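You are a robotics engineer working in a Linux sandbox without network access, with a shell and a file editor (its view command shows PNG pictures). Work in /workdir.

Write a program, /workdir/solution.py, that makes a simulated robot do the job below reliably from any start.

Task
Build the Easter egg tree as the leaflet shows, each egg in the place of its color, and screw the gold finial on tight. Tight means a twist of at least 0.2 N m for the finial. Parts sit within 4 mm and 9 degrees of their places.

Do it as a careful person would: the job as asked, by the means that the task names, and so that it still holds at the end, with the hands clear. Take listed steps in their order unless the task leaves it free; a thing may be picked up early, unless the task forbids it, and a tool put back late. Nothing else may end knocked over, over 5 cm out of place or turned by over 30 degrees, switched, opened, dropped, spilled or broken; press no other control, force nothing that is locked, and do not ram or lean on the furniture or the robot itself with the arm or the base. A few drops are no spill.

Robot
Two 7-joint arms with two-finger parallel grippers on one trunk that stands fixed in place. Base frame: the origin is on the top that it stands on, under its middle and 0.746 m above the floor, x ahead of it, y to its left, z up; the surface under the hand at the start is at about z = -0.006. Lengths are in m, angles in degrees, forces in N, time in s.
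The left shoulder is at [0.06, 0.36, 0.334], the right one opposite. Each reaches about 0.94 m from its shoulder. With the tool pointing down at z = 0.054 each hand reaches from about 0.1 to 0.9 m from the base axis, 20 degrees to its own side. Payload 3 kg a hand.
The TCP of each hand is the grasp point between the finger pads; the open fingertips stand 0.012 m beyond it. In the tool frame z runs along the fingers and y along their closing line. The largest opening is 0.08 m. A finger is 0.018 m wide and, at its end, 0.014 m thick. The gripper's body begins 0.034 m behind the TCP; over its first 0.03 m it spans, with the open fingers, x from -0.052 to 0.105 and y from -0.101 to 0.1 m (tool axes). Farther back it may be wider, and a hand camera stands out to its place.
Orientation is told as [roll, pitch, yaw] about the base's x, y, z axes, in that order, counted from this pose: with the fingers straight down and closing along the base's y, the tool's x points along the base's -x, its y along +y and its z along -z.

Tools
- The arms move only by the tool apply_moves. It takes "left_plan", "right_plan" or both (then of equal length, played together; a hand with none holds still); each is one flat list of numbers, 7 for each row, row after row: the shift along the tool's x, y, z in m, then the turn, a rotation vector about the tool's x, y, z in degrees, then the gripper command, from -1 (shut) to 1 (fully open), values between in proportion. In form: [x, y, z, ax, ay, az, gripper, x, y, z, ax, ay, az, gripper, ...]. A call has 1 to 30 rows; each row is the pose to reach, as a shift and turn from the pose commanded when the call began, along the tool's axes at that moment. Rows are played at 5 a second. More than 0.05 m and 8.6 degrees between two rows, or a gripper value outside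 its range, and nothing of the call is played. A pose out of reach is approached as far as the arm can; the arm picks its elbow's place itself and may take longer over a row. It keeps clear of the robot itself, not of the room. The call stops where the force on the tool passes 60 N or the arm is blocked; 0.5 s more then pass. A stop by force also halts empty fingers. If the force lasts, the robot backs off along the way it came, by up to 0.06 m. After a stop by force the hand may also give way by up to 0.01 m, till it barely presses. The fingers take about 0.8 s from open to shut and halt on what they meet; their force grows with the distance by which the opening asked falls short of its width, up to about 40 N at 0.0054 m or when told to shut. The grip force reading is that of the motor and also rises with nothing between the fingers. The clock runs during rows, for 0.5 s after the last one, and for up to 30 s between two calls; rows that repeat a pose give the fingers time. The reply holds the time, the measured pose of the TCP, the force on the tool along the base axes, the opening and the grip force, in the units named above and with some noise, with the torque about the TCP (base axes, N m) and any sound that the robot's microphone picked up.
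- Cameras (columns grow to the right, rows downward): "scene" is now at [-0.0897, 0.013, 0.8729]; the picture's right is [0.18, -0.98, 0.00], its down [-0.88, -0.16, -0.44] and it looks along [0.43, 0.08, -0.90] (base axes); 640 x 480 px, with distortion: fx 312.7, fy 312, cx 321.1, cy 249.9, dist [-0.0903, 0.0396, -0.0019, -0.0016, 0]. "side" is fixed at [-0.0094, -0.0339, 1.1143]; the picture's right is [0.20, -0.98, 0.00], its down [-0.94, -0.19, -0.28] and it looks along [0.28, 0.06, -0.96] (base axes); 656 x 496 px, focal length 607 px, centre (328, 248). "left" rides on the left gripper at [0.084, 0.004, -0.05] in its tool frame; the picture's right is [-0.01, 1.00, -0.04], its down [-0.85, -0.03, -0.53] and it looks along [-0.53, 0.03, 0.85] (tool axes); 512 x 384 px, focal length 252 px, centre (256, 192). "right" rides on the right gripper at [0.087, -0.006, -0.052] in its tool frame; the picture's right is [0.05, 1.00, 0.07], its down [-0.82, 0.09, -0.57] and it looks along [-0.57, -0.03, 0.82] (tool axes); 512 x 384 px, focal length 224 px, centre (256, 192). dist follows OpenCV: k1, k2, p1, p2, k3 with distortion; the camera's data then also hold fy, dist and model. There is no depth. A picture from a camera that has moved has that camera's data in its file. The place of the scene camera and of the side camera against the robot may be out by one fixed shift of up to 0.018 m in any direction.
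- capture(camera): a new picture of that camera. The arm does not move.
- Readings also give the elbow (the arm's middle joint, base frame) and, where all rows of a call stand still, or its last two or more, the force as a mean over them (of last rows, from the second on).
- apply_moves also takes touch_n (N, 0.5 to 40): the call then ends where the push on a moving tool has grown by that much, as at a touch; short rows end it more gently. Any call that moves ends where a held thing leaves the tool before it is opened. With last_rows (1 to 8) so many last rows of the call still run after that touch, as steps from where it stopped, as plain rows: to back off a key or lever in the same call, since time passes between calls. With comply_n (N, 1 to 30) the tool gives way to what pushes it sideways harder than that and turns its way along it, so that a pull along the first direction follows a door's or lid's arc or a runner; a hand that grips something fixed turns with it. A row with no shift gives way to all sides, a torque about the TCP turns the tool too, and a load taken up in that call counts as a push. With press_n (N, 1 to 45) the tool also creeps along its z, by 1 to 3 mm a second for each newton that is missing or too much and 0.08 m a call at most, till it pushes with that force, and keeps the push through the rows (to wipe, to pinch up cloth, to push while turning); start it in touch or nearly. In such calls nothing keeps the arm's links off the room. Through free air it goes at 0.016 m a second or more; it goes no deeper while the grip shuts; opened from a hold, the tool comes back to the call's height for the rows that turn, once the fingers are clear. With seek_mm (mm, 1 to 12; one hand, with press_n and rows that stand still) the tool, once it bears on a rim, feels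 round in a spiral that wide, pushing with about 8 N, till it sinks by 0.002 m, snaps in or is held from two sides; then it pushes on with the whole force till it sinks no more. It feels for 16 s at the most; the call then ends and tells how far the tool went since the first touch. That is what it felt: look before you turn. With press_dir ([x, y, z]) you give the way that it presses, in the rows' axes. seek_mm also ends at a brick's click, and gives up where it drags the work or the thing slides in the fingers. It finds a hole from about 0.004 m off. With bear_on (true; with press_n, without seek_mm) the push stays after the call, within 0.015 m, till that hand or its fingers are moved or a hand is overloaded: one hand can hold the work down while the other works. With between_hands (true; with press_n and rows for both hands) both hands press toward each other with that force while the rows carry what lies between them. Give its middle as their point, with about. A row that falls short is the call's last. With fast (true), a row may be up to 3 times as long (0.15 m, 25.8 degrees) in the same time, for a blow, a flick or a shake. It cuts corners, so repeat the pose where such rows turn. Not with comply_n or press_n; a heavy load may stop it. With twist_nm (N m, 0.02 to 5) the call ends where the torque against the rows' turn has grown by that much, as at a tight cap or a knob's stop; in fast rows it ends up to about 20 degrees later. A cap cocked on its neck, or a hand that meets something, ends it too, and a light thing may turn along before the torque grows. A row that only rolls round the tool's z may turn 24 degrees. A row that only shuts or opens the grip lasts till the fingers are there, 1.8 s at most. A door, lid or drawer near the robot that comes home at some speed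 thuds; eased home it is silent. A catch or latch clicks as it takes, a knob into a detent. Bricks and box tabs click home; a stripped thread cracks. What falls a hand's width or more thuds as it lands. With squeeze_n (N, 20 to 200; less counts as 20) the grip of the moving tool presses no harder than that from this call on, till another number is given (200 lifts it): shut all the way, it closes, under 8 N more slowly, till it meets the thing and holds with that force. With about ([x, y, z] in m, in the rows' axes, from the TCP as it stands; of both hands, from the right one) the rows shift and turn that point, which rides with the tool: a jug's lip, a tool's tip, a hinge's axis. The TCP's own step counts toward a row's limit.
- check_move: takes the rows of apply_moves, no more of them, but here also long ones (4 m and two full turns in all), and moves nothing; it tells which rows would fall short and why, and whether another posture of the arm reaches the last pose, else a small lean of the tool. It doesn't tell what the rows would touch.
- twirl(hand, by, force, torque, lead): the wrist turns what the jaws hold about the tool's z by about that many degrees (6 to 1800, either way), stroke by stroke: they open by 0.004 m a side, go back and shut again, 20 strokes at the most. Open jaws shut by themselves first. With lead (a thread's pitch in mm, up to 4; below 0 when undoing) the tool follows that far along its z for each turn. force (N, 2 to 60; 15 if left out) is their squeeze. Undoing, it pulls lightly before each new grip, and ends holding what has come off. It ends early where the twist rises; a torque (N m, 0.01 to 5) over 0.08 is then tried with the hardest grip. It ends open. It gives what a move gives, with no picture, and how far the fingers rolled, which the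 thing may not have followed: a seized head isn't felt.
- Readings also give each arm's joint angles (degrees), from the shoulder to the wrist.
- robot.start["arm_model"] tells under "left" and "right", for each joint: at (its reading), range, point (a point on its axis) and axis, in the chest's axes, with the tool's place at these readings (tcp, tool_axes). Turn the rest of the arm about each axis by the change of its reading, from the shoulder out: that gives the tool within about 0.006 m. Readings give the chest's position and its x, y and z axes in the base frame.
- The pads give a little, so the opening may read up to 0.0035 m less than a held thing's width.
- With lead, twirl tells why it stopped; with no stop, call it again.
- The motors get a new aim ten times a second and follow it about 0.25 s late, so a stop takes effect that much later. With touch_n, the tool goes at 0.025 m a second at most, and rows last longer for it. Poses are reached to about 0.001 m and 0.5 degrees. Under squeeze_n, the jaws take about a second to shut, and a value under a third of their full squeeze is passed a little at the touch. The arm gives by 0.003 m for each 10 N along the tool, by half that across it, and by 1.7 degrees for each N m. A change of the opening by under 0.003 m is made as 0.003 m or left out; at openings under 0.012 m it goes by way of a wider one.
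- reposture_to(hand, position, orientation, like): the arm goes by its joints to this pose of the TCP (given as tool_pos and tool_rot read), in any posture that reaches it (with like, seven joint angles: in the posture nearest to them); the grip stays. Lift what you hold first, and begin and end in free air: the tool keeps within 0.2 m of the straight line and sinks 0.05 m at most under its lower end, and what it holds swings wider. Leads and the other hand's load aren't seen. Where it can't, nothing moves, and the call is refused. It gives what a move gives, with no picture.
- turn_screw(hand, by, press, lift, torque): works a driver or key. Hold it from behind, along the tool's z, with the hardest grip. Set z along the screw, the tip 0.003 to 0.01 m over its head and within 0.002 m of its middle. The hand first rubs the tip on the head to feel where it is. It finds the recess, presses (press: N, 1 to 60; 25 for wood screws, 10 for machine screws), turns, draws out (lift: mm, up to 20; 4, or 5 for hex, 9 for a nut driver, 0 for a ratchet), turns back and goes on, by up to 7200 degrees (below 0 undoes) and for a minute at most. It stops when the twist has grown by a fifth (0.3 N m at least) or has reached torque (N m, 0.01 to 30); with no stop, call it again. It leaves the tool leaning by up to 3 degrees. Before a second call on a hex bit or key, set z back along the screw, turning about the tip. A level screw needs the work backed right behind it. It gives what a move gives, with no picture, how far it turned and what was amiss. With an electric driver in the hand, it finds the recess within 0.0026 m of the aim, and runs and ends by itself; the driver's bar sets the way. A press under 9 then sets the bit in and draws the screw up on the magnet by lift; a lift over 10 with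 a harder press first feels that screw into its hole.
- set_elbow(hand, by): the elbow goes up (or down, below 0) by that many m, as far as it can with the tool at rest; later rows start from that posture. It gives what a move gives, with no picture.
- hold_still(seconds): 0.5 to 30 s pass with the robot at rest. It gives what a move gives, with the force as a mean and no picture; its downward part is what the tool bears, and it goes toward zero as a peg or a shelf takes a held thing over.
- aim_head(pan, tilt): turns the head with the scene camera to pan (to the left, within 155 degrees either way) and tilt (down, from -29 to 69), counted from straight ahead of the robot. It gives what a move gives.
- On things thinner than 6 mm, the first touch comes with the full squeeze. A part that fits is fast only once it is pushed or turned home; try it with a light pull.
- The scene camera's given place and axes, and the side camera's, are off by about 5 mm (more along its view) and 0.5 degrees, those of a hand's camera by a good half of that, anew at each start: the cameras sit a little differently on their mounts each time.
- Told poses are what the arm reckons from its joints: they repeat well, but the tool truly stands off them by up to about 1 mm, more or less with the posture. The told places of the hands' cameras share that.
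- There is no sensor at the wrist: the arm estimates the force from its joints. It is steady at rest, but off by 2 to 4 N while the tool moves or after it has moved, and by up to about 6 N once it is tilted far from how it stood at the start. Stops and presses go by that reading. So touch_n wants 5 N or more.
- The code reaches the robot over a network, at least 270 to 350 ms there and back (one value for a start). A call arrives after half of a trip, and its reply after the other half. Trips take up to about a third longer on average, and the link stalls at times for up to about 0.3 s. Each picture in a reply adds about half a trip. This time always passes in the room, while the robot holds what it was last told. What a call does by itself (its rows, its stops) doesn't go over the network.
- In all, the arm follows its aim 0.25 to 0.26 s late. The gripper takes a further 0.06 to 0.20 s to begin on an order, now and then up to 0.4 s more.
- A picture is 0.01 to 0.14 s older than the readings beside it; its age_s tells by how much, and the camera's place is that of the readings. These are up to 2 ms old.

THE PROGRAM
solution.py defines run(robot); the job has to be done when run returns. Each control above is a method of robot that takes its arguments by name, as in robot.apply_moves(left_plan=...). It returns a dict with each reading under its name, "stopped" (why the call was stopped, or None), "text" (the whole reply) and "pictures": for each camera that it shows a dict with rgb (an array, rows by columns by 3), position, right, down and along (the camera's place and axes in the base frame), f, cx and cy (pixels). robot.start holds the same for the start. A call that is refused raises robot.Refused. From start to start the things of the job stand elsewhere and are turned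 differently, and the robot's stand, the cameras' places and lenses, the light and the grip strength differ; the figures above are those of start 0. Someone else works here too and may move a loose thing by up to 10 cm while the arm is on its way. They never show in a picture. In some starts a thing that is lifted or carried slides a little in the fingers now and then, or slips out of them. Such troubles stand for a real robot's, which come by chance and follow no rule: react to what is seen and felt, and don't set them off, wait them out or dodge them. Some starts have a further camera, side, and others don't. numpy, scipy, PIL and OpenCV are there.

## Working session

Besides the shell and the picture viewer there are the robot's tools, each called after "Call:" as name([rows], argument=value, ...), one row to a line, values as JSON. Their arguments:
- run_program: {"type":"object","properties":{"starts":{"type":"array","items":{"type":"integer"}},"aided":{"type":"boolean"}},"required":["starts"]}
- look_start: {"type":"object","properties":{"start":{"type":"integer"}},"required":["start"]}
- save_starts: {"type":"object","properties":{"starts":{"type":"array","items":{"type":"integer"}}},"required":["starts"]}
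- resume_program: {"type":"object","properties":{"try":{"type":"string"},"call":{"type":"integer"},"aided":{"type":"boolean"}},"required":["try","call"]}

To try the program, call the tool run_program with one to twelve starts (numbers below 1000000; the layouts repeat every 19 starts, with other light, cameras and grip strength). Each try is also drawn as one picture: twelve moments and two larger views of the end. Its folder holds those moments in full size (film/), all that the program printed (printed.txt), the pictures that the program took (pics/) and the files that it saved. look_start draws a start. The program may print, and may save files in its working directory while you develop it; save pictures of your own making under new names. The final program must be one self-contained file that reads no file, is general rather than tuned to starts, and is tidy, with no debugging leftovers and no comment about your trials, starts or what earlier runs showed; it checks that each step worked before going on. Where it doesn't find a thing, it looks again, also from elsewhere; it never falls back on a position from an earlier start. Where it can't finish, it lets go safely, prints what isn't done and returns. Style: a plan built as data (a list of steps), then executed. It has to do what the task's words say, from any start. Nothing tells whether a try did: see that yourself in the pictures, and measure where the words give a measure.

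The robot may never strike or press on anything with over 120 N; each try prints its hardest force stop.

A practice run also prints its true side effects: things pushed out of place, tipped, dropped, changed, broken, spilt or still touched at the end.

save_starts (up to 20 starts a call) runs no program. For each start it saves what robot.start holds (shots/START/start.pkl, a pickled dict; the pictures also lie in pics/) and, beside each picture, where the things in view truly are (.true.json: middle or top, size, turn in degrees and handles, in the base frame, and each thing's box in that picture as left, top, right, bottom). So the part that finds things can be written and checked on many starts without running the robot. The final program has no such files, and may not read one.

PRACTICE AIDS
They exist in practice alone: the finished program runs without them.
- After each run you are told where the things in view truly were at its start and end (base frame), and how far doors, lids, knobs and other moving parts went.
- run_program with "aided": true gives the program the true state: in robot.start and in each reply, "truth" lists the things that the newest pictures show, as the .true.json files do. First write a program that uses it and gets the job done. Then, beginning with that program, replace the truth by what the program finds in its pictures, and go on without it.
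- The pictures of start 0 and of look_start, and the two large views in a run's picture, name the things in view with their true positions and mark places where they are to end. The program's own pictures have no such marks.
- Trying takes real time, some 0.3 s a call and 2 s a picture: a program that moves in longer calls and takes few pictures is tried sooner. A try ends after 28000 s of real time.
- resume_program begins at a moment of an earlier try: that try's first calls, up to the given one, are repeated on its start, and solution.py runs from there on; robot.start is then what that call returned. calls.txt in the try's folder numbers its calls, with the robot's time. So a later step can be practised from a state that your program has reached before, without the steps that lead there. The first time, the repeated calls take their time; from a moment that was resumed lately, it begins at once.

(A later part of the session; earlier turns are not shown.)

```bash
cd /workdir && cat src/p0_head.py src/p1_arm.py
```

```text
"""Builds the Easter egg tree that the leaflet shows."""
import functools
import heapq
import itertools
from contextlib import contextmanager
from dataclasses import dataclass, field

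import cv2
import numpy as np
from scipy.interpolate import CubicSpline
from scipy.optimize import least_squares, linear_sum_assignment
from scipy.sparse.csgraph import dijkstra
from scipy.spatial.distance import cdist
from scipy.spatial.transform import Rotation

MM = 0.001
EX, EY, EZ = np.eye(3)
SIDES = ("left", "right")


class Trouble(Exception):
    """A step did not work as it was meant to."""


# ---------------------------------------------------------------- geometry

def unit(v):
    return np.asarray(v, float) / (length(v)[..., None] + 1e-12)


def length(v):
    return np.sqrt(np.einsum("...i,...i->...", v, v))


def turn(axis, degrees):
    return Rotation.from_rotvec(unit(axis) * np.radians(degrees)).as_matrix()


def rotvec(matrix):
    return Rotation.from_matrix(matrix).as_rotvec()


def angle_between(a, b):
    return float(np.degrees(np.arccos(np.clip(unit(a) @ unit(b), -1, 1))))


def swing(a, b):
    """The smallest rotation that takes direction a to direction b."""
    axis = np.cross(a, b)
    if length(axis) < 1e-9:
        axis = np.cross(a, EX if abs(unit(a)[0]) < 0.9 else EY)
    return turn(axis, angle_between(a, b))


def heading(v):
    return float(np.degrees(np.arctan2(v[1], v[0])))


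def level(degrees):
    """The horizontal direction with this heading."""
    return turn(EZ, degrees)[:, 0]


def wrap(degrees, period=360.0):
    return (degrees + period / 2) % period - period / 2


class Pose:
    """A rigid placement: the axes as the columns of R, and the origin p."""

    def __init__(self, R=None, p=(0, 0, 0)):
        self.R = np.eye(3) if R is None else np.asarray(R, float)
        self.p = np.array(p, float)

    def __matmul__(self, other):
        return Pose(self.R @ other.R, self.R @ other.p + self.p)

    def __call__(self, points):
        return np.asarray(points, float) @ self.R.T + self.p

    def local(self, points):
        return (np.asarray(points, float) - self.p) @ self.R

    def shifted(self, by):
        return Pose(self.R, self.p + by)

    def nudged(self, six):
        """Shifted and turned along its own axes (m, then radians)."""
        return self @ Pose(Rotation.from_rotvec(six[3:6]).as_matrix(), six[:3])

    def turned_about(self, point, rotation):
        return Pose(rotation @ self.R, point + rotation @ (self.p - point))

    def angle_to(self, other):
        return float(np.degrees(length(rotvec(self.R.T @ other.R))))

    def toward(self, other, share):
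        step = self.inv @ other
        return self.nudged(np.r_[step.p, rotvec(step.R)] * share)

    @property
    def inv(self):
        return Pose(self.R.T, -self.R.T @ self.p)

    @property
    def x(self):
        return self.R[:, 0]

    @property
    def y(self):
        return self.R[:, 1]

    @property
    def z(self):
        return self.R[:, 2]


DOWN = np.diag([-1.0, 1.0, -1.0])


def tool_axes(yaw, tilt=0.0):
    """Fingers down, the camera looking along yaw; a positive tilt raises the camera."""
    return turn(EZ, yaw) @ turn(EY, tilt) @ DOWN


def told_tool(reply, side):
    angles = reply[side + "_tool_rot"]
    return Pose(Rotation.from_euler("xyz", angles, degrees=True).as_matrix() @ DOWN, reply[side + "_tool_pos"])


def told_camera(data):
    axes = np.stack([data["right"], data["down"], data["along"]], 1)
    return Pose(Rotation.from_matrix(axes).as_matrix(), data["position"])


# ---------------------------------------------------------------- obstacles

def chain(a, b, radius, spacing=None):
    """Balls (x, y, z, radius) strung from a to b."""
    a, b = np.asarray(a, float), np.asarray(b, float)
    count = int(np.ceil(length(b - a) / (spacing or radius))) + 1
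    return np.c_[np.linspace(a, b, count), np.full(count, radius)]


def placed(pose, balls):
    return np.c_[pose(balls[:, :3]), balls[:, 3]]


def swollen(balls, by):
    return balls + (0, 0, 0, by)


class Box:
    SIGNS = np.array(list(itertools.product((-1, 1), repeat=3)))

    def __init__(self, low, high, pose=None):
        pose = (pose or Pose()) @ Pose(p=np.add(low, high) / 2)
        half = np.abs(np.subtract(high, low)) / 2
        self.corners = pose(self.SIGNS * half)
        self.slabs = np.column_stack([pose.R.T, pose.p @ pose.R, half])


def box_gap(boxes, points):
    """Distance of each point from the nearest of the boxes."""
    slabs = np.vstack([np.zeros((0, 5))] + [box.slabs for box in boxes])
    flat = points.reshape(-1, 3)
    over = (np.abs(slabs[:, :3] @ flat.T - slabs[:, 3:4]) - slabs[:, 4:]).reshape(len(boxes), 3, len(flat))
    gaps = np.sqrt((np.maximum(over, 0) ** 2).sum(1)) + np.minimum(over.max(1), 0)
    return gaps.min(0, initial=1).reshape(points.shape[:-1])


NO_BALLS = np.zeros((0, 4))


class Obstacles:
    def __init__(self, boxes=(), balls=()):
        self.boxes = list(boxes)
        self.balls = np.vstack([NO_BALLS, *balls])

    def __add__(self, other):
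        return Obstacles(self.boxes + other.boxes, [self.balls, other.balls])

    def near(self, points, reach):
        flat = points.reshape(-1, 3)
        span = reach + self.balls[:, 3:]
        return self.balls[((self.balls[:, :3] > flat.min(0) - span) & (self.balls[:, :3] < flat.max(0) + span)).all(1)]

    def gap(self, points, reach=0.15):
        """Distance of each point from the nearest obstacle."""
        gap, balls = box_gap(self.boxes, points), self.near(points, reach)
        if len(balls):
            apart = cdist(balls[:, :3], points.reshape(-1, 3))
            apart -= balls[:, 3:]
            gap = np.minimum(gap, apart.min(0).reshape(gap.shape))
        return gap


# ---------------------------------------------------------------- the robot's shape

def about(axis, angles):
    """Rotations about the y (1) or z (2) axis, one for each angle."""
    i, j = (2, 0) if axis == 1 else (0, 1)
    R = np.zeros((len(angles), 3, 3))
    R[:, axis, axis] = 1
    R[:, i, i] = R[:, j, j] = np.cos(angles)
    R[:, j, i] = np.sin(angles)
    R[:, i, j] = -R[:, j, i]
    return R


class Linkage:
    """One arm's kinematics and bulk. The left arm is the right one's mirror image."""

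    CAPSULES = (  # link, one end, other end, radius; in the axes of the link
        (0, (0, -0.075, 0), (0, 0.075, 0), 0.058),
        (1, (0, 0, 0.05), (0, 0, 0.27), 0.062),
        (2, (0, -0.056, 0), (0, 0.056, 0), 0.058),
        (2, (-0.05, -0.03, 0.04), (-0.0825, 0, 0.17), 0.06),
        (3, (0, 0.04, -0.2), (0, 0.085, -0.12), 0.042),
        (3, (0, 0.088, -0.09), (0, 0.085, -0.04), 0.046),
        (3, (0, 0, 0), (0, 0.08, 0), 0.053),
        (4, (-0.088, 0, -0.038), (-0.088, 0, 0.07), 0.048),
    )
    SHOULDER_BALLS, WRIST_BALLS = 6, 7

    def __init__(self, start, side):
        model = start["arm_model"][side]
        points = np.array(model["point"])
        self.mirror = np.diag([1.0, 1.0 if side == "right" else -1.0, 1.0])
        self.low, self.high = np.radians(model["range"]).T
        self.shoulder = points[0] + start["chest position"]
        self.upper = length(points[2] - points[1])
        self.crank = length(points[3] - points[2])
        self.fore = np.sqrt(length(points[4] - points[3]) ** 2 - self.crank ** 2)
        reach = np.array(model["tcp"]) - points[4]
        along = abs(reach @ unit(model["axis"][6]))
        self.wrist_to_tool = np.array([-np.sqrt(reach @ reach - along ** 2), 0, along])
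        self.bulk = [(link, chain(a, b, radius, 0.045)) for link, a, b, radius in self.CAPSULES]
        self.radii = np.concatenate([balls[:, 3] for _, balls in self.bulk])
        self.owners = np.concatenate([np.full(len(balls), link) for link, balls in self.bulk])
        foot = self.shoulder * [1, 1, 0]
        self.column = np.vstack([chain(foot, self.shoulder, 0.062, 0.03), chain(foot, foot + 0.06 * EZ, 0.076, 0.03),
                                 chain(foot + [-0.04, 0, 0.03], foot + [-0.08, 0, 0.03], 0.095)])

    def links(self, q):
        """Axes and origins of the links and the tool, for the right arm and from its shoulder."""
        q = np.atleast_2d(q)
        zero = np.zeros((len(q), 3))
        first = about(2, q[:, 0])
        upper = first @ about(1, q[:, 1]) @ about(2, q[:, 2])
        elbow = upper @ [self.crank, 0, self.upper]
        lower = upper @ about(1, q[:, 3])
        wrist = elbow + lower @ [-self.crank, 0, self.fore]
        fore = lower @ about(2, q[:, 4])
        last = fore @ about(1, q[:, 5])
        return [(first, zero), (upper, zero), (lower, elbow), (fore, wrist), (last, wrist),
                (last @ about(2, q[:, 6]), wrist + last @ self.wrist_to_tool)]

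    def tools(self, q):
        R, p = self.links(q)[-1]
        return self.mirror @ R @ self.mirror, p @ self.mirror + self.shoulder

    def tool(self, q):
        R, p = self.tools(q)
        return Pose(R[0], p[0])

    def centres(self, q):
        links = self.links(q)
        found = [links[k][1][:, None] + balls[:, :3] @ links[k][0].transpose(0, 2, 1) for k, balls in self.bulk]
        return np.concatenate(found, 1) @ self.mirror + self.shoulder

    def fold_gap(self, centres):
        """Room between the shoulder and the forearm."""
        shoulder, forearm = self.owners == 0, self.owners >= 3
        apart = length(centres[:, shoulder, None] - centres[:, None, forearm])
        return (apart - self.radii[shoulder, None] - self.radii[forearm]).min((1, 2))

    def slack(self, q):
        """Degrees left to the nearest joint limit."""
        return np.degrees(np.minimum(q - self.low, self.high - q).min(-1))

    def solutions(self, pose):
        """All postures that reach a pose, sampled along the last joint."""
        q7 = np.tile(np.arange(self.low[6], self.high[6], np.radians(0.75)), 2)
        last = self.mirror @ pose.R @ self.mirror @ about(2, -q7)
        wrist = (pose.p - self.shoulder) @ self.mirror - last @ self.wrist_to_tool
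        a, b = np.hypot(self.upper, self.crank), np.hypot(self.fore, self.crank)
        with np.errstate(invalid="ignore", divide="ignore"):
            q4 = np.arccos(((wrist ** 2).sum(1) - a * a - b * b) / (2 * a * b))
            q4 += np.arctan2(self.crank, self.upper) + np.arctan2(self.crank, self.fore)
            u = -(about(1, -q4) @ [self.crank, 0, self.upper] + [-self.crank, 0, self.fore])
            v = -np.einsum("nji,nj->ni", last, wrist)
            spread = np.arccos(u[:, 2] / np.hypot(v[:, 0], v[:, 2])) * np.repeat([1, -1], len(q7) // 2)
        q6 = wrap(np.arctan2(-v[:, 0], v[:, 2]) + spread, 2 * np.pi)
        q5 = np.arctan2(0, u[:, 0]) - np.arctan2(v[:, 1], v[:, 0] * np.cos(q6) + v[:, 2] * np.sin(q6))
        upper = last @ about(1, -q6) @ about(2, -q5) @ about(1, -q4)
        found = []
        for sign in (1, -1):
            q1 = np.arctan2(sign * upper[:, 1, 2], sign * upper[:, 0, 2])
            q2 = sign * np.arccos(np.clip(upper[:, 2, 2], -1, 1))
            q3 = np.arctan2(sign * upper[:, 2, 1], -sign * upper[:, 2, 0])
            found.append(np.stack([q1, q2, q3, q4, wrap(q5, 2 * np.pi), q6, q7], 1))
        q = np.vstack(found)
        q = q[np.isfinite(q).all(1)]
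        return q[self.slack(q) > 1.5]

    def follow(self, q, pose):
        """The postures that least joint motion leads to from each q, and whether they get there."""
        R, p = self.mirror @ pose.R @ self.mirror, (pose.p - self.shoulder) @ self.mirror
        for _ in range(4):
            first, upper, lower, fore, last, tool = self.links(q)
            error = np.c_[p - tool[1], 0.5 * np.cross(tool[0], R[None], axis=1).sum(2)]
            axes = np.stack([first[0][..., 2], first[0][..., 1], upper[0][..., 2], lower[0][..., 1],
                             fore[0][..., 2], fore[0][..., 1], last[0][..., 2]], 1)
            pivots = np.stack([first[1]] * 3 + [lower[1], fore[1], fore[1], tool[1]], 1)
            JT = np.concatenate([np.cross(axes, tool[1][:, None] - pivots), axes], 2)
            q = q + (JT @ np.linalg.solve(JT.transpose(0, 2, 1) @ JT + 1e-5 * np.eye(6), error[..., None]))[..., 0]
        return q, np.abs(error).max(1) < 1e-3


class Hand:
    """The gripper with its camera, as boxes in the tool's axes."""

    def __init__(self, camera, side):
        root, cube = np.array([0.022, 0, -0.088]), camera([0, 0, -0.014])
        grip_side = 1 if side == "right" else -1
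        self.body = [
            Box((-0.022, -0.103, -0.1), (0.022, 0.103, -0.034)),
            Box((-0.053, -0.019, -0.082), (-0.02, 0.019, -0.044)),
            Box((-0.034, -0.034, -0.11), (0.034, 0.034, -0.08)),
            Box((-0.026, 0, -0.15), (0.026, 0.1 * grip_side, -0.1)),
            Box((-0.016, -0.016, -0.03), (0.016, 0.016, 0.001), camera),
            Box((-0.007, -0.007, 0), (0.007, 0.007, length(cube - root)), Pose(swing(EZ, cube - root), root)),
        ]
        self.balls = np.vstack([chain((0, -0.08, -0.065), (0, 0.08, -0.065), 0.045), chain((-0.035, 0, -0.062), cube, 0.028),
                                chain((0, -0.04, -0.01), (0, 0.04, -0.01), 0.03)])

    @staticmethod
    @functools.cache
    def fingers(opening):
        shapes = ((0.009, 0, 0.0145, -0.007, 0.012), (0.009, 0.003, 0.02, -0.017, -0.007),
                  (0.0105, 0.009, 0.028, -0.034, -0.017))
        return [Box((-wide, sign * (opening / 2 + inner), back), (wide, sign * (opening / 2 + outer), front))
                for wide, inner, outer, back, front in shapes for sign in (-1, 1)]

    @staticmethod
    def gap(boxes, R, p, obstacles, reach):
        """Clearance of these boxes at each of the tool's poses."""
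        corners = np.vstack([box.corners for box in boxes])
        gap = box_gap(obstacles.boxes, p[:, None] + corners @ R.transpose(0, 2, 1)).min(1)
        balls = obstacles.near(p, reach)
        offsets = balls[:, :3] - p[:, None]
        pose, ball = np.nonzero(length(offsets) - balls[:, 3] < reach)
        if len(pose):
            local = np.einsum("nj,nji->ni", offsets[pose, ball], R[pose])
            np.minimum.at(gap, pose, box_gap(boxes, local) - balls[ball, 3])
        return gap

    def body_gap(self, R, p, obstacles):
        return self.gap(self.body, R, p, obstacles, 0.21)

    def finger_gap(self, R, p, obstacles, opening):
        return self.gap(self.fingers(opening), R, p, obstacles, 0.12)


def stacked(poses):
    return np.array([pose.R for pose in poses]), np.array([pose.p for pose in poses])


def densify(poses, step=0.02, degrees=8.0):
    dense = [poses[0]]
    for a, b in zip(poses, poses[1:]):
        count = max(1, int(np.ceil(max(length(b.p - a.p) / step, a.angle_to(b) / degrees))))
        dense += [a.toward(b, k / count) for k in range(1, count + 1)]
    return dense


# ---------------------------------------------------------------- one arm in motion

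FULL_OPENING = 0.08
TRUNK = np.vstack([chain((0, 0, -0.01), (0, 0, 0.03), 0.054, 0.01), chain((-0.01, 0, 0.05), (-0.01, 0, 0.3), 0.05, 0.02),
< truncated lines 382-402 >
...      self.grip = self.bite = self.width

    # -- readings

    def read(self, reply):
        self.reply = reply
        self.tool = told_tool(reply, self.side)
        self.q = np.radians(reply[self.side + "_joint angles"])
        self.width = reply[self.side + "_grip_width"]

    def ask(self, control, **arguments):
        """Calls a control and takes in its readings. After a stop, both tools aim at where they are."""
        reply = getattr(self.robot, control)(**arguments)
        for arm in self, self.other:
            arm.read(reply)
            if reply["stopped"]:
                arm.aim = arm.tool

    def bulk(self):
        """Balls round the arm where it is to be while the other one works."""
        q = self.q if self.staying else self.rest
        return np.vstack([np.c_[self.linkage.centres(q)[0], self.linkage.radii], self.linkage.column,
                          placed(self.linkage.tool(q), np.vstack([self.hand.balls, self.load]))])

    # -- planning

    def robot_obstacles(self):
        return Obstacles(balls=[TRUNK, swollen(self.other.bulk(), 0.02)])

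    def arm_gap(self, q, obstacles):
        centres, radii = self.linkage.centres(q), self.linkage.radii
        first, last = Linkage.SHOULDER_BALLS, -Linkage.WRIST_BALLS
        gap = ((obstacles + self.robot_obstacles()).gap(centres[:, first:]) - radii[first:]).min(1)
        own = Obstacles(balls=[swollen(self.linkage.column, 0.02)]).gap(centres[:, last:]) - radii[last:]
        return np.minimum.reduce([gap, own.min(1), self.linkage.fold_gap(centres)])

    def hand_gaps(self, R, p, obstacles, opening, load=NO_BALLS):
        """Clearances of the hand's body, its fingers and its load at each pose, less what the robot keeps from itself."""
        robot = np.vstack([self.other.bulk(), self.linkage.column])
        wide, close = (obstacles + Obstacles(balls=[swollen(TRUNK, margin - 0.014), swollen(robot, margin)])
                       for margin in (0.028, 0.014))
        carried = np.ones(len(p))
        if len(load):
            carried = (close.gap(p[:, None] + load[:, :3] @ R.transpose(0, 2, 1), 0.06) - load[:, 3]).min(1)
        return np.c_[self.hand.body_gap(R, p, wide), self.hand.finger_gap(R, p, close, opening), carried]

    def misgivings(self, R, p):
        """The cost of poses like those at which things have gone wrong before."""
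        count = np.zeros(len(p))
        for pose in self.failures:
            count += (length(p - pose.p) < 0.012) & ((R * pose.R).sum((1, 2)) > 1 + 2 * np.cos(np.radians(22)))
        return np.where(count > 1, np.inf, 2.5 * count)

    def awkwardness(self, q):
        degrees = np.degrees(q)
        cramped = np.maximum(0, 1 - self.linkage.slack(q) / 12) + np.maximum(0, degrees[:, 5] - 125) / 8
        twisted = (degrees[:, 2] / 90) ** 2 + (degrees[:, 4] / 140) ** 2 + ((degrees[:, 0] - 25) / 150) ** 2
        return 2 * cramped + twisted + 0.1 * np.abs(q - self.q).max(1)

    def postures(self, pose, count=8):
        """A varied handful of the least awkward postures for a pose."""
        q = self.linkage.solutions(pose)
        q = q[np.argsort(self.awkwardness(q))]
        chosen = []
        while len(q) and len(chosen) < count:
            chosen.append(q[0])
            q = q[np.abs(q - q[0]).max(1) > np.radians(20)]
        return np.array(chosen).reshape(-1, 7)

    def posture_for(self, poses, obstacles):
        """(cost, posture at the first pose) from which the arm can go through all poses, or None."""
        first = self.postures(poses[0])
        if not len(first):
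            return None
        q, fine, trail = first, np.ones(len(first), bool), [first]
        for pose in densify(poses, 0.05, 15)[1:]:
            q, arrived = self.linkage.follow(q, pose)
            fine &= arrived & (self.linkage.slack(q) > 1.5)
            trail.append(q)
        if not fine.any():
            return None
        trail = np.array(trail)[:, fine]
        gap = self.arm_gap(trail.reshape(-1, 7), obstacles).reshape(len(trail), -1).min(0)
        cost = self.awkwardness(trail.reshape(-1, 7)).reshape(len(trail), -1).max(0) + np.maximum(0, 0.05 - gap) * 40
        lurch = np.degrees(np.abs(np.diff(trail, axis=0)).max((0, 2), initial=0))
        cost += np.maximum(0, lurch / 18 - 1)
        cost[(gap < 0.012) | (lurch > 50)] = np.inf
        best = np.argmin(cost)
        return (cost[best], trail[0, best]) if np.isfinite(cost[best]) else None

    def gaps(self, q, obstacles):
        """Clearances of the arm, the hand's body, the fingers and the load, in each posture."""
        hand = self.hand_gaps(*self.linkage.tools(q), obstacles, self.width, self.load)
        return np.c_[self.arm_gap(q, obstacles), hand]

    # -- moving

    def travel(self, goal):
        """Goes to a posture through free air; the other arm makes room first."""
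        if not self.other.staying:
            self.other.park()
        self.parked = False
        for q in Route(self, goal, self.surroundings()).find():
            self.trail = self.trail[-8:] + [q]
            self.sweep_to(q)

    def park(self):
        if not self.parked:
            stayed, self.other.staying = self.other.staying, True
            try:
                self.travel(self.rest)
            finally:
                self.other.staying = stayed
            self.parked = True

    def sweep_to(self, goal, depth=0):
        """One straight move of the joints, halved where the robot would refuse it or correct the tool's way or lean."""
        axes, places = self.linkage.tools(np.linspace(self.q, goal, 15))
        strays = length(places - np.linspace(places[0], places[-1], 15)).max() > 0.13
        dips = places[:, 2].min() < places[[0, -1], 2].min() - 0.03
        sways = length(axes[:, 2] - unit(np.linspace(axes[0, 2], axes[-1, 2], 15))).max() > (0.05 if len(self.load) else 0.12)
        if depth >= 3 or not (strays or dips or sways):
            pose = self.linkage.tool(goal)
            angles = Rotation.from_matrix(pose.R @ DOWN).as_euler("xyz", degrees=True)
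            try:
                self.ask("reposture_to", hand=self.side, position=pose.p.tolist(), orientation=angles.tolist(),
                         like=np.degrees(goal).tolist())
                return self.arrive(pose)
            except self.robot.Refused:
                if depth >= 3:
                    return self.move(*map(Pose, axes[2::2], places[2::2]))
        for part in ((self.q + goal) / 2, goal):
            self.sweep_to(part, depth + 1)

    def arrive(self, pose):
        self.check_load()
        if self.reply["stopped"] or length(self.tool.p - pose.p) > 4 * MM or self.tool.angle_to(pose) > 2:
            self.aim = self.tool
            raise Trouble(f"the {self.side} arm did not arrive: {self.reply['stopped'] or 'it fell short'}")
        self.aim = pose

    def play(self, poses, **options):
        """Plays one row for each pose; tells whether the call was stopped or fell short."""
        command = float(np.clip(2 * self.grip / FULL_OPENING - 1, -1, 1))
        for k in range(0, len(poses), 30):
            steps = [self.aim.inv @ pose for pose in poses[k:k + 30]]
            rows = np.array([[*step.p, *np.degrees(rotvec(step.R)), command] for step in steps]).round(7)
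            rows[:, 5] = np.unwrap(rows[:, 5], period=360)
            try:
                self.ask("apply_moves", **{self.side + "_plan": rows.ravel().tolist()}, **options)
            except self.robot.Refused as refusal:
                raise Trouble(f"the {self.side} arm would not move: {refusal}") from None
            halted = self.reply["stopped"] or "out of reach" in self.reply["text"]
            self.aim = self.tool if halted else poses[k:k + 30][-1]
            self.check_load()
            if halted:
                return True
        return False

    def check_load(self):
        if len(self.load) and "left the tool" in self.reply["text"]:
            self.width = self.robot.hold_still(seconds=1)[self.side + "_grip_width"]
        if len(self.load) and self.width < self.bite / 3:
            self.load, self.aim = NO_BALLS, self.tool
            raise Trouble(f"the part has left the {self.side} hand")

    def move(self, *poses, step=0.03):
        """Straight moves of the tool through free air."""
        self.play(densify([self.aim, *poses], step)[1:])
        self.arrive(poses[-1])

    def trim(self, pose):
        """Makes up for what the tool is still short of a pose, unless something is in its way."""
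        for _ in range(2):
            if length(pose.p - self.tool.p) > 0.35 * MM or self.tool.angle_to(pose) > 0.6:
                self.play([self.aim @ self.tool.inv @ pose])
            if length(self.reply[self.side + "_contact_force"]) > 9:
                self.play([self.tool])
                return

    def feel(self, goal, touch=6.0, step=0.005):
        """A slow straight move that ends at a touch; tells whether it did. A touch counts when it repeats."""
        for attempt in range(5):
            before = self.tool.p
            if not self.play(densify([self.aim, goal], step, 3)[1:], touch_n=touch):
                return False
            if attempt and length(self.tool.p - before) < 1.2 * MM:
                break
        return True

    def open_to(self, width):
        self.grip = width
        self.play([self.aim])

    def shut(self, squeeze):
        self.grip = 0.0
        self.play([self.aim], squeeze_n=squeeze)
        self.bite = self.width

    def roll_room(self, sense):
        """By how many degrees the wrist can still roll clockwise (1) or back (-1)."""
        limit = self.linkage.high[6] if sense != self.sign else self.linkage.low[6]
        return max(np.degrees(abs(limit - self.q[6])) - 35, 1)

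    def roll(self, centre, degrees, advance=0.0, **options):
        """Rolls the tool about its own direction through a centre; gives the degrees that it has rolled."""
        start, before = self.aim, self.q[6]
        shares = np.linspace(0, 1, int(np.ceil(abs(degrees) / 20)) + 1)[1:]
        poses = [start.turned_about(centre, turn(start.z, share * degrees)).shifted(share * advance * start.z) for share in shares]
        return -self.sign * np.degrees(self.q[6] - before) if self.play(poses, **options) else degrees

    def twist(self):
        """The torque against a clockwise roll."""
        return -self.tool.z @ self.reply[self.side + "_wrist_torque"]


def fixed_parts(arms):
    return np.vstack([TRUNK] + [arm.linkage.column for arm in arms])


class Route:
    """Finds postures to pass through, by straight moves of the joints, from an arm's present posture to a goal."""

    WANTED = np.array([0.03, 0.022, 0.022, 0.018])  # clearances of the arm, the hand's body, the fingers and the load
    CHECKS = np.array([28, 28, 24, 24, 10, 12, 7])  # for each radian of each joint

    def __init__(self, arm, goal, obstacles):
        self.arm, self.linkage, self.obstacles, self.ends = arm, arm.linkage, obstacles, np.array([arm.q, goal])
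        self.at_ends, self.caution = arm.gaps(self.ends, obstacles) - 2 * MM, 1.0

    def find(self):
        for self.caution in 1.0, 0.4, 0.15:
            postures = [self.ends[1]] if self.passable(*self.ends) else self.by_stopovers() or self.by_groping()
            if postures:
                return postures
        raise Trouble(f"no clear way for the {self.arm.side} arm")

    def clear(self, q):
        """Which postures have room enough; less will do near ends that are tight themselves."""
        away = np.abs(q[:, None] - self.ends).max(2)
        needed = np.minimum(self.caution * self.WANTED, (self.at_ends + self.caution * 0.03 * away[..., None]).min(1))
        return (self.arm.gaps(q, self.obstacles) >= needed).all(1)

    def line(self, a, b):
        return np.linspace(a, b, int(np.abs(b - a) @ self.CHECKS) + 3)

    def passable(self, a, b):
        q = self.line(a, b)
        return self.clear(q[2::5]).all() and self.clear(q).all()

    def stopovers(self):
        """Postures that the arm has come by, and others above and between the ends."""
        found = list(self.arm.trail)
        for q in np.linspace(*self.ends, 5):
            pose = self.linkage.tool(q)
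            for shift in ((0, 0, 0.05), (0, 0, 0.12), (-0.07, 0, 0.05), (0.06, 0, 0.1), (-0.09, 0, -0.04),
                          (0, 0, 0.29 - pose.p[2]), -0.08 * pose.z):
                options = self.linkage.solutions(pose.shifted(shift))
                if len(options):
                    found.append(options[np.argmin(length(options - q))])
            found += [np.r_[np.radians([swung, -25, 0, 143, 0, 62]), q[6]] for swung in (10, 40)]
        return np.array(found)

    def by_stopovers(self):
        extra = self.stopovers()
        nodes = np.vstack([self.ends, extra[self.clear(extra)]])
        places, proven = self.linkage.tools(nodes)[1], set()
        cost = np.abs(nodes[:, None] - nodes).max(2) + 3 * length(places[:, None] - places) + 0.3
        for _ in range(150):
            _, before = dijkstra(cost, indices=0, return_predecessors=True)
            if before[1] < 0:
                break
            path = [1]
            while path[0]:
                path.insert(0, int(before[path[0]]))
            for edge in zip(path, path[1:]):
                if edge not in proven and not self.passable(nodes[edge[0]], nodes[edge[1]]):
                    cost[edge] = cost[edge[::-1]] = 0
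                    break
                proven.add(edge)
            else:
                return list(nodes[path[1:]])
        return None

    def by_groping(self):
        """Grows trails of clear moves from both ends till two of them meet."""
        low = np.maximum(self.ends.min(0) - 0.8, self.linkage.low + 0.05)
        high = np.minimum(self.ends.max(0) + 0.8, self.linkage.high - 0.05)
        trails = [[[end]] for end in self.ends]
        for k, target in enumerate(np.random.default_rng(0).uniform(low, high, (2500, 7))):
            if self.grow(trails[k % 2], target, 14) and self.grow(trails[1 - k % 2], trails[k % 2][-1][-1], None):
                out, back = trails[0][-1], trails[1][-1]
                if np.allclose(out[-1], back[-1]):
                    return self.shortened(out + back[-2::-1])
        return None

    def grow(self, trails, target, steps):
        """Extends the nearest trail toward a target; tells whether it got anywhere."""
        trail = trails[np.argmin(np.abs([trail[-1] for trail in trails] - target) @ self.CHECKS)]
        q = self.line(trail[-1], target)[1:steps]
        free = np.cumprod(self.clear(q)).sum()
        if free:
            trails.append(trail + [q[free - 1]])
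        return free > 0

    def shortened(self, trail):
        postures = []
        while len(trail) > 1:
            trail = trail[next(k for k in range(len(trail) - 1, 0, -1) if k == 1 or self.passable(trail[0], trail[k])):]
            postures.append(trail[0])
        return postures
```

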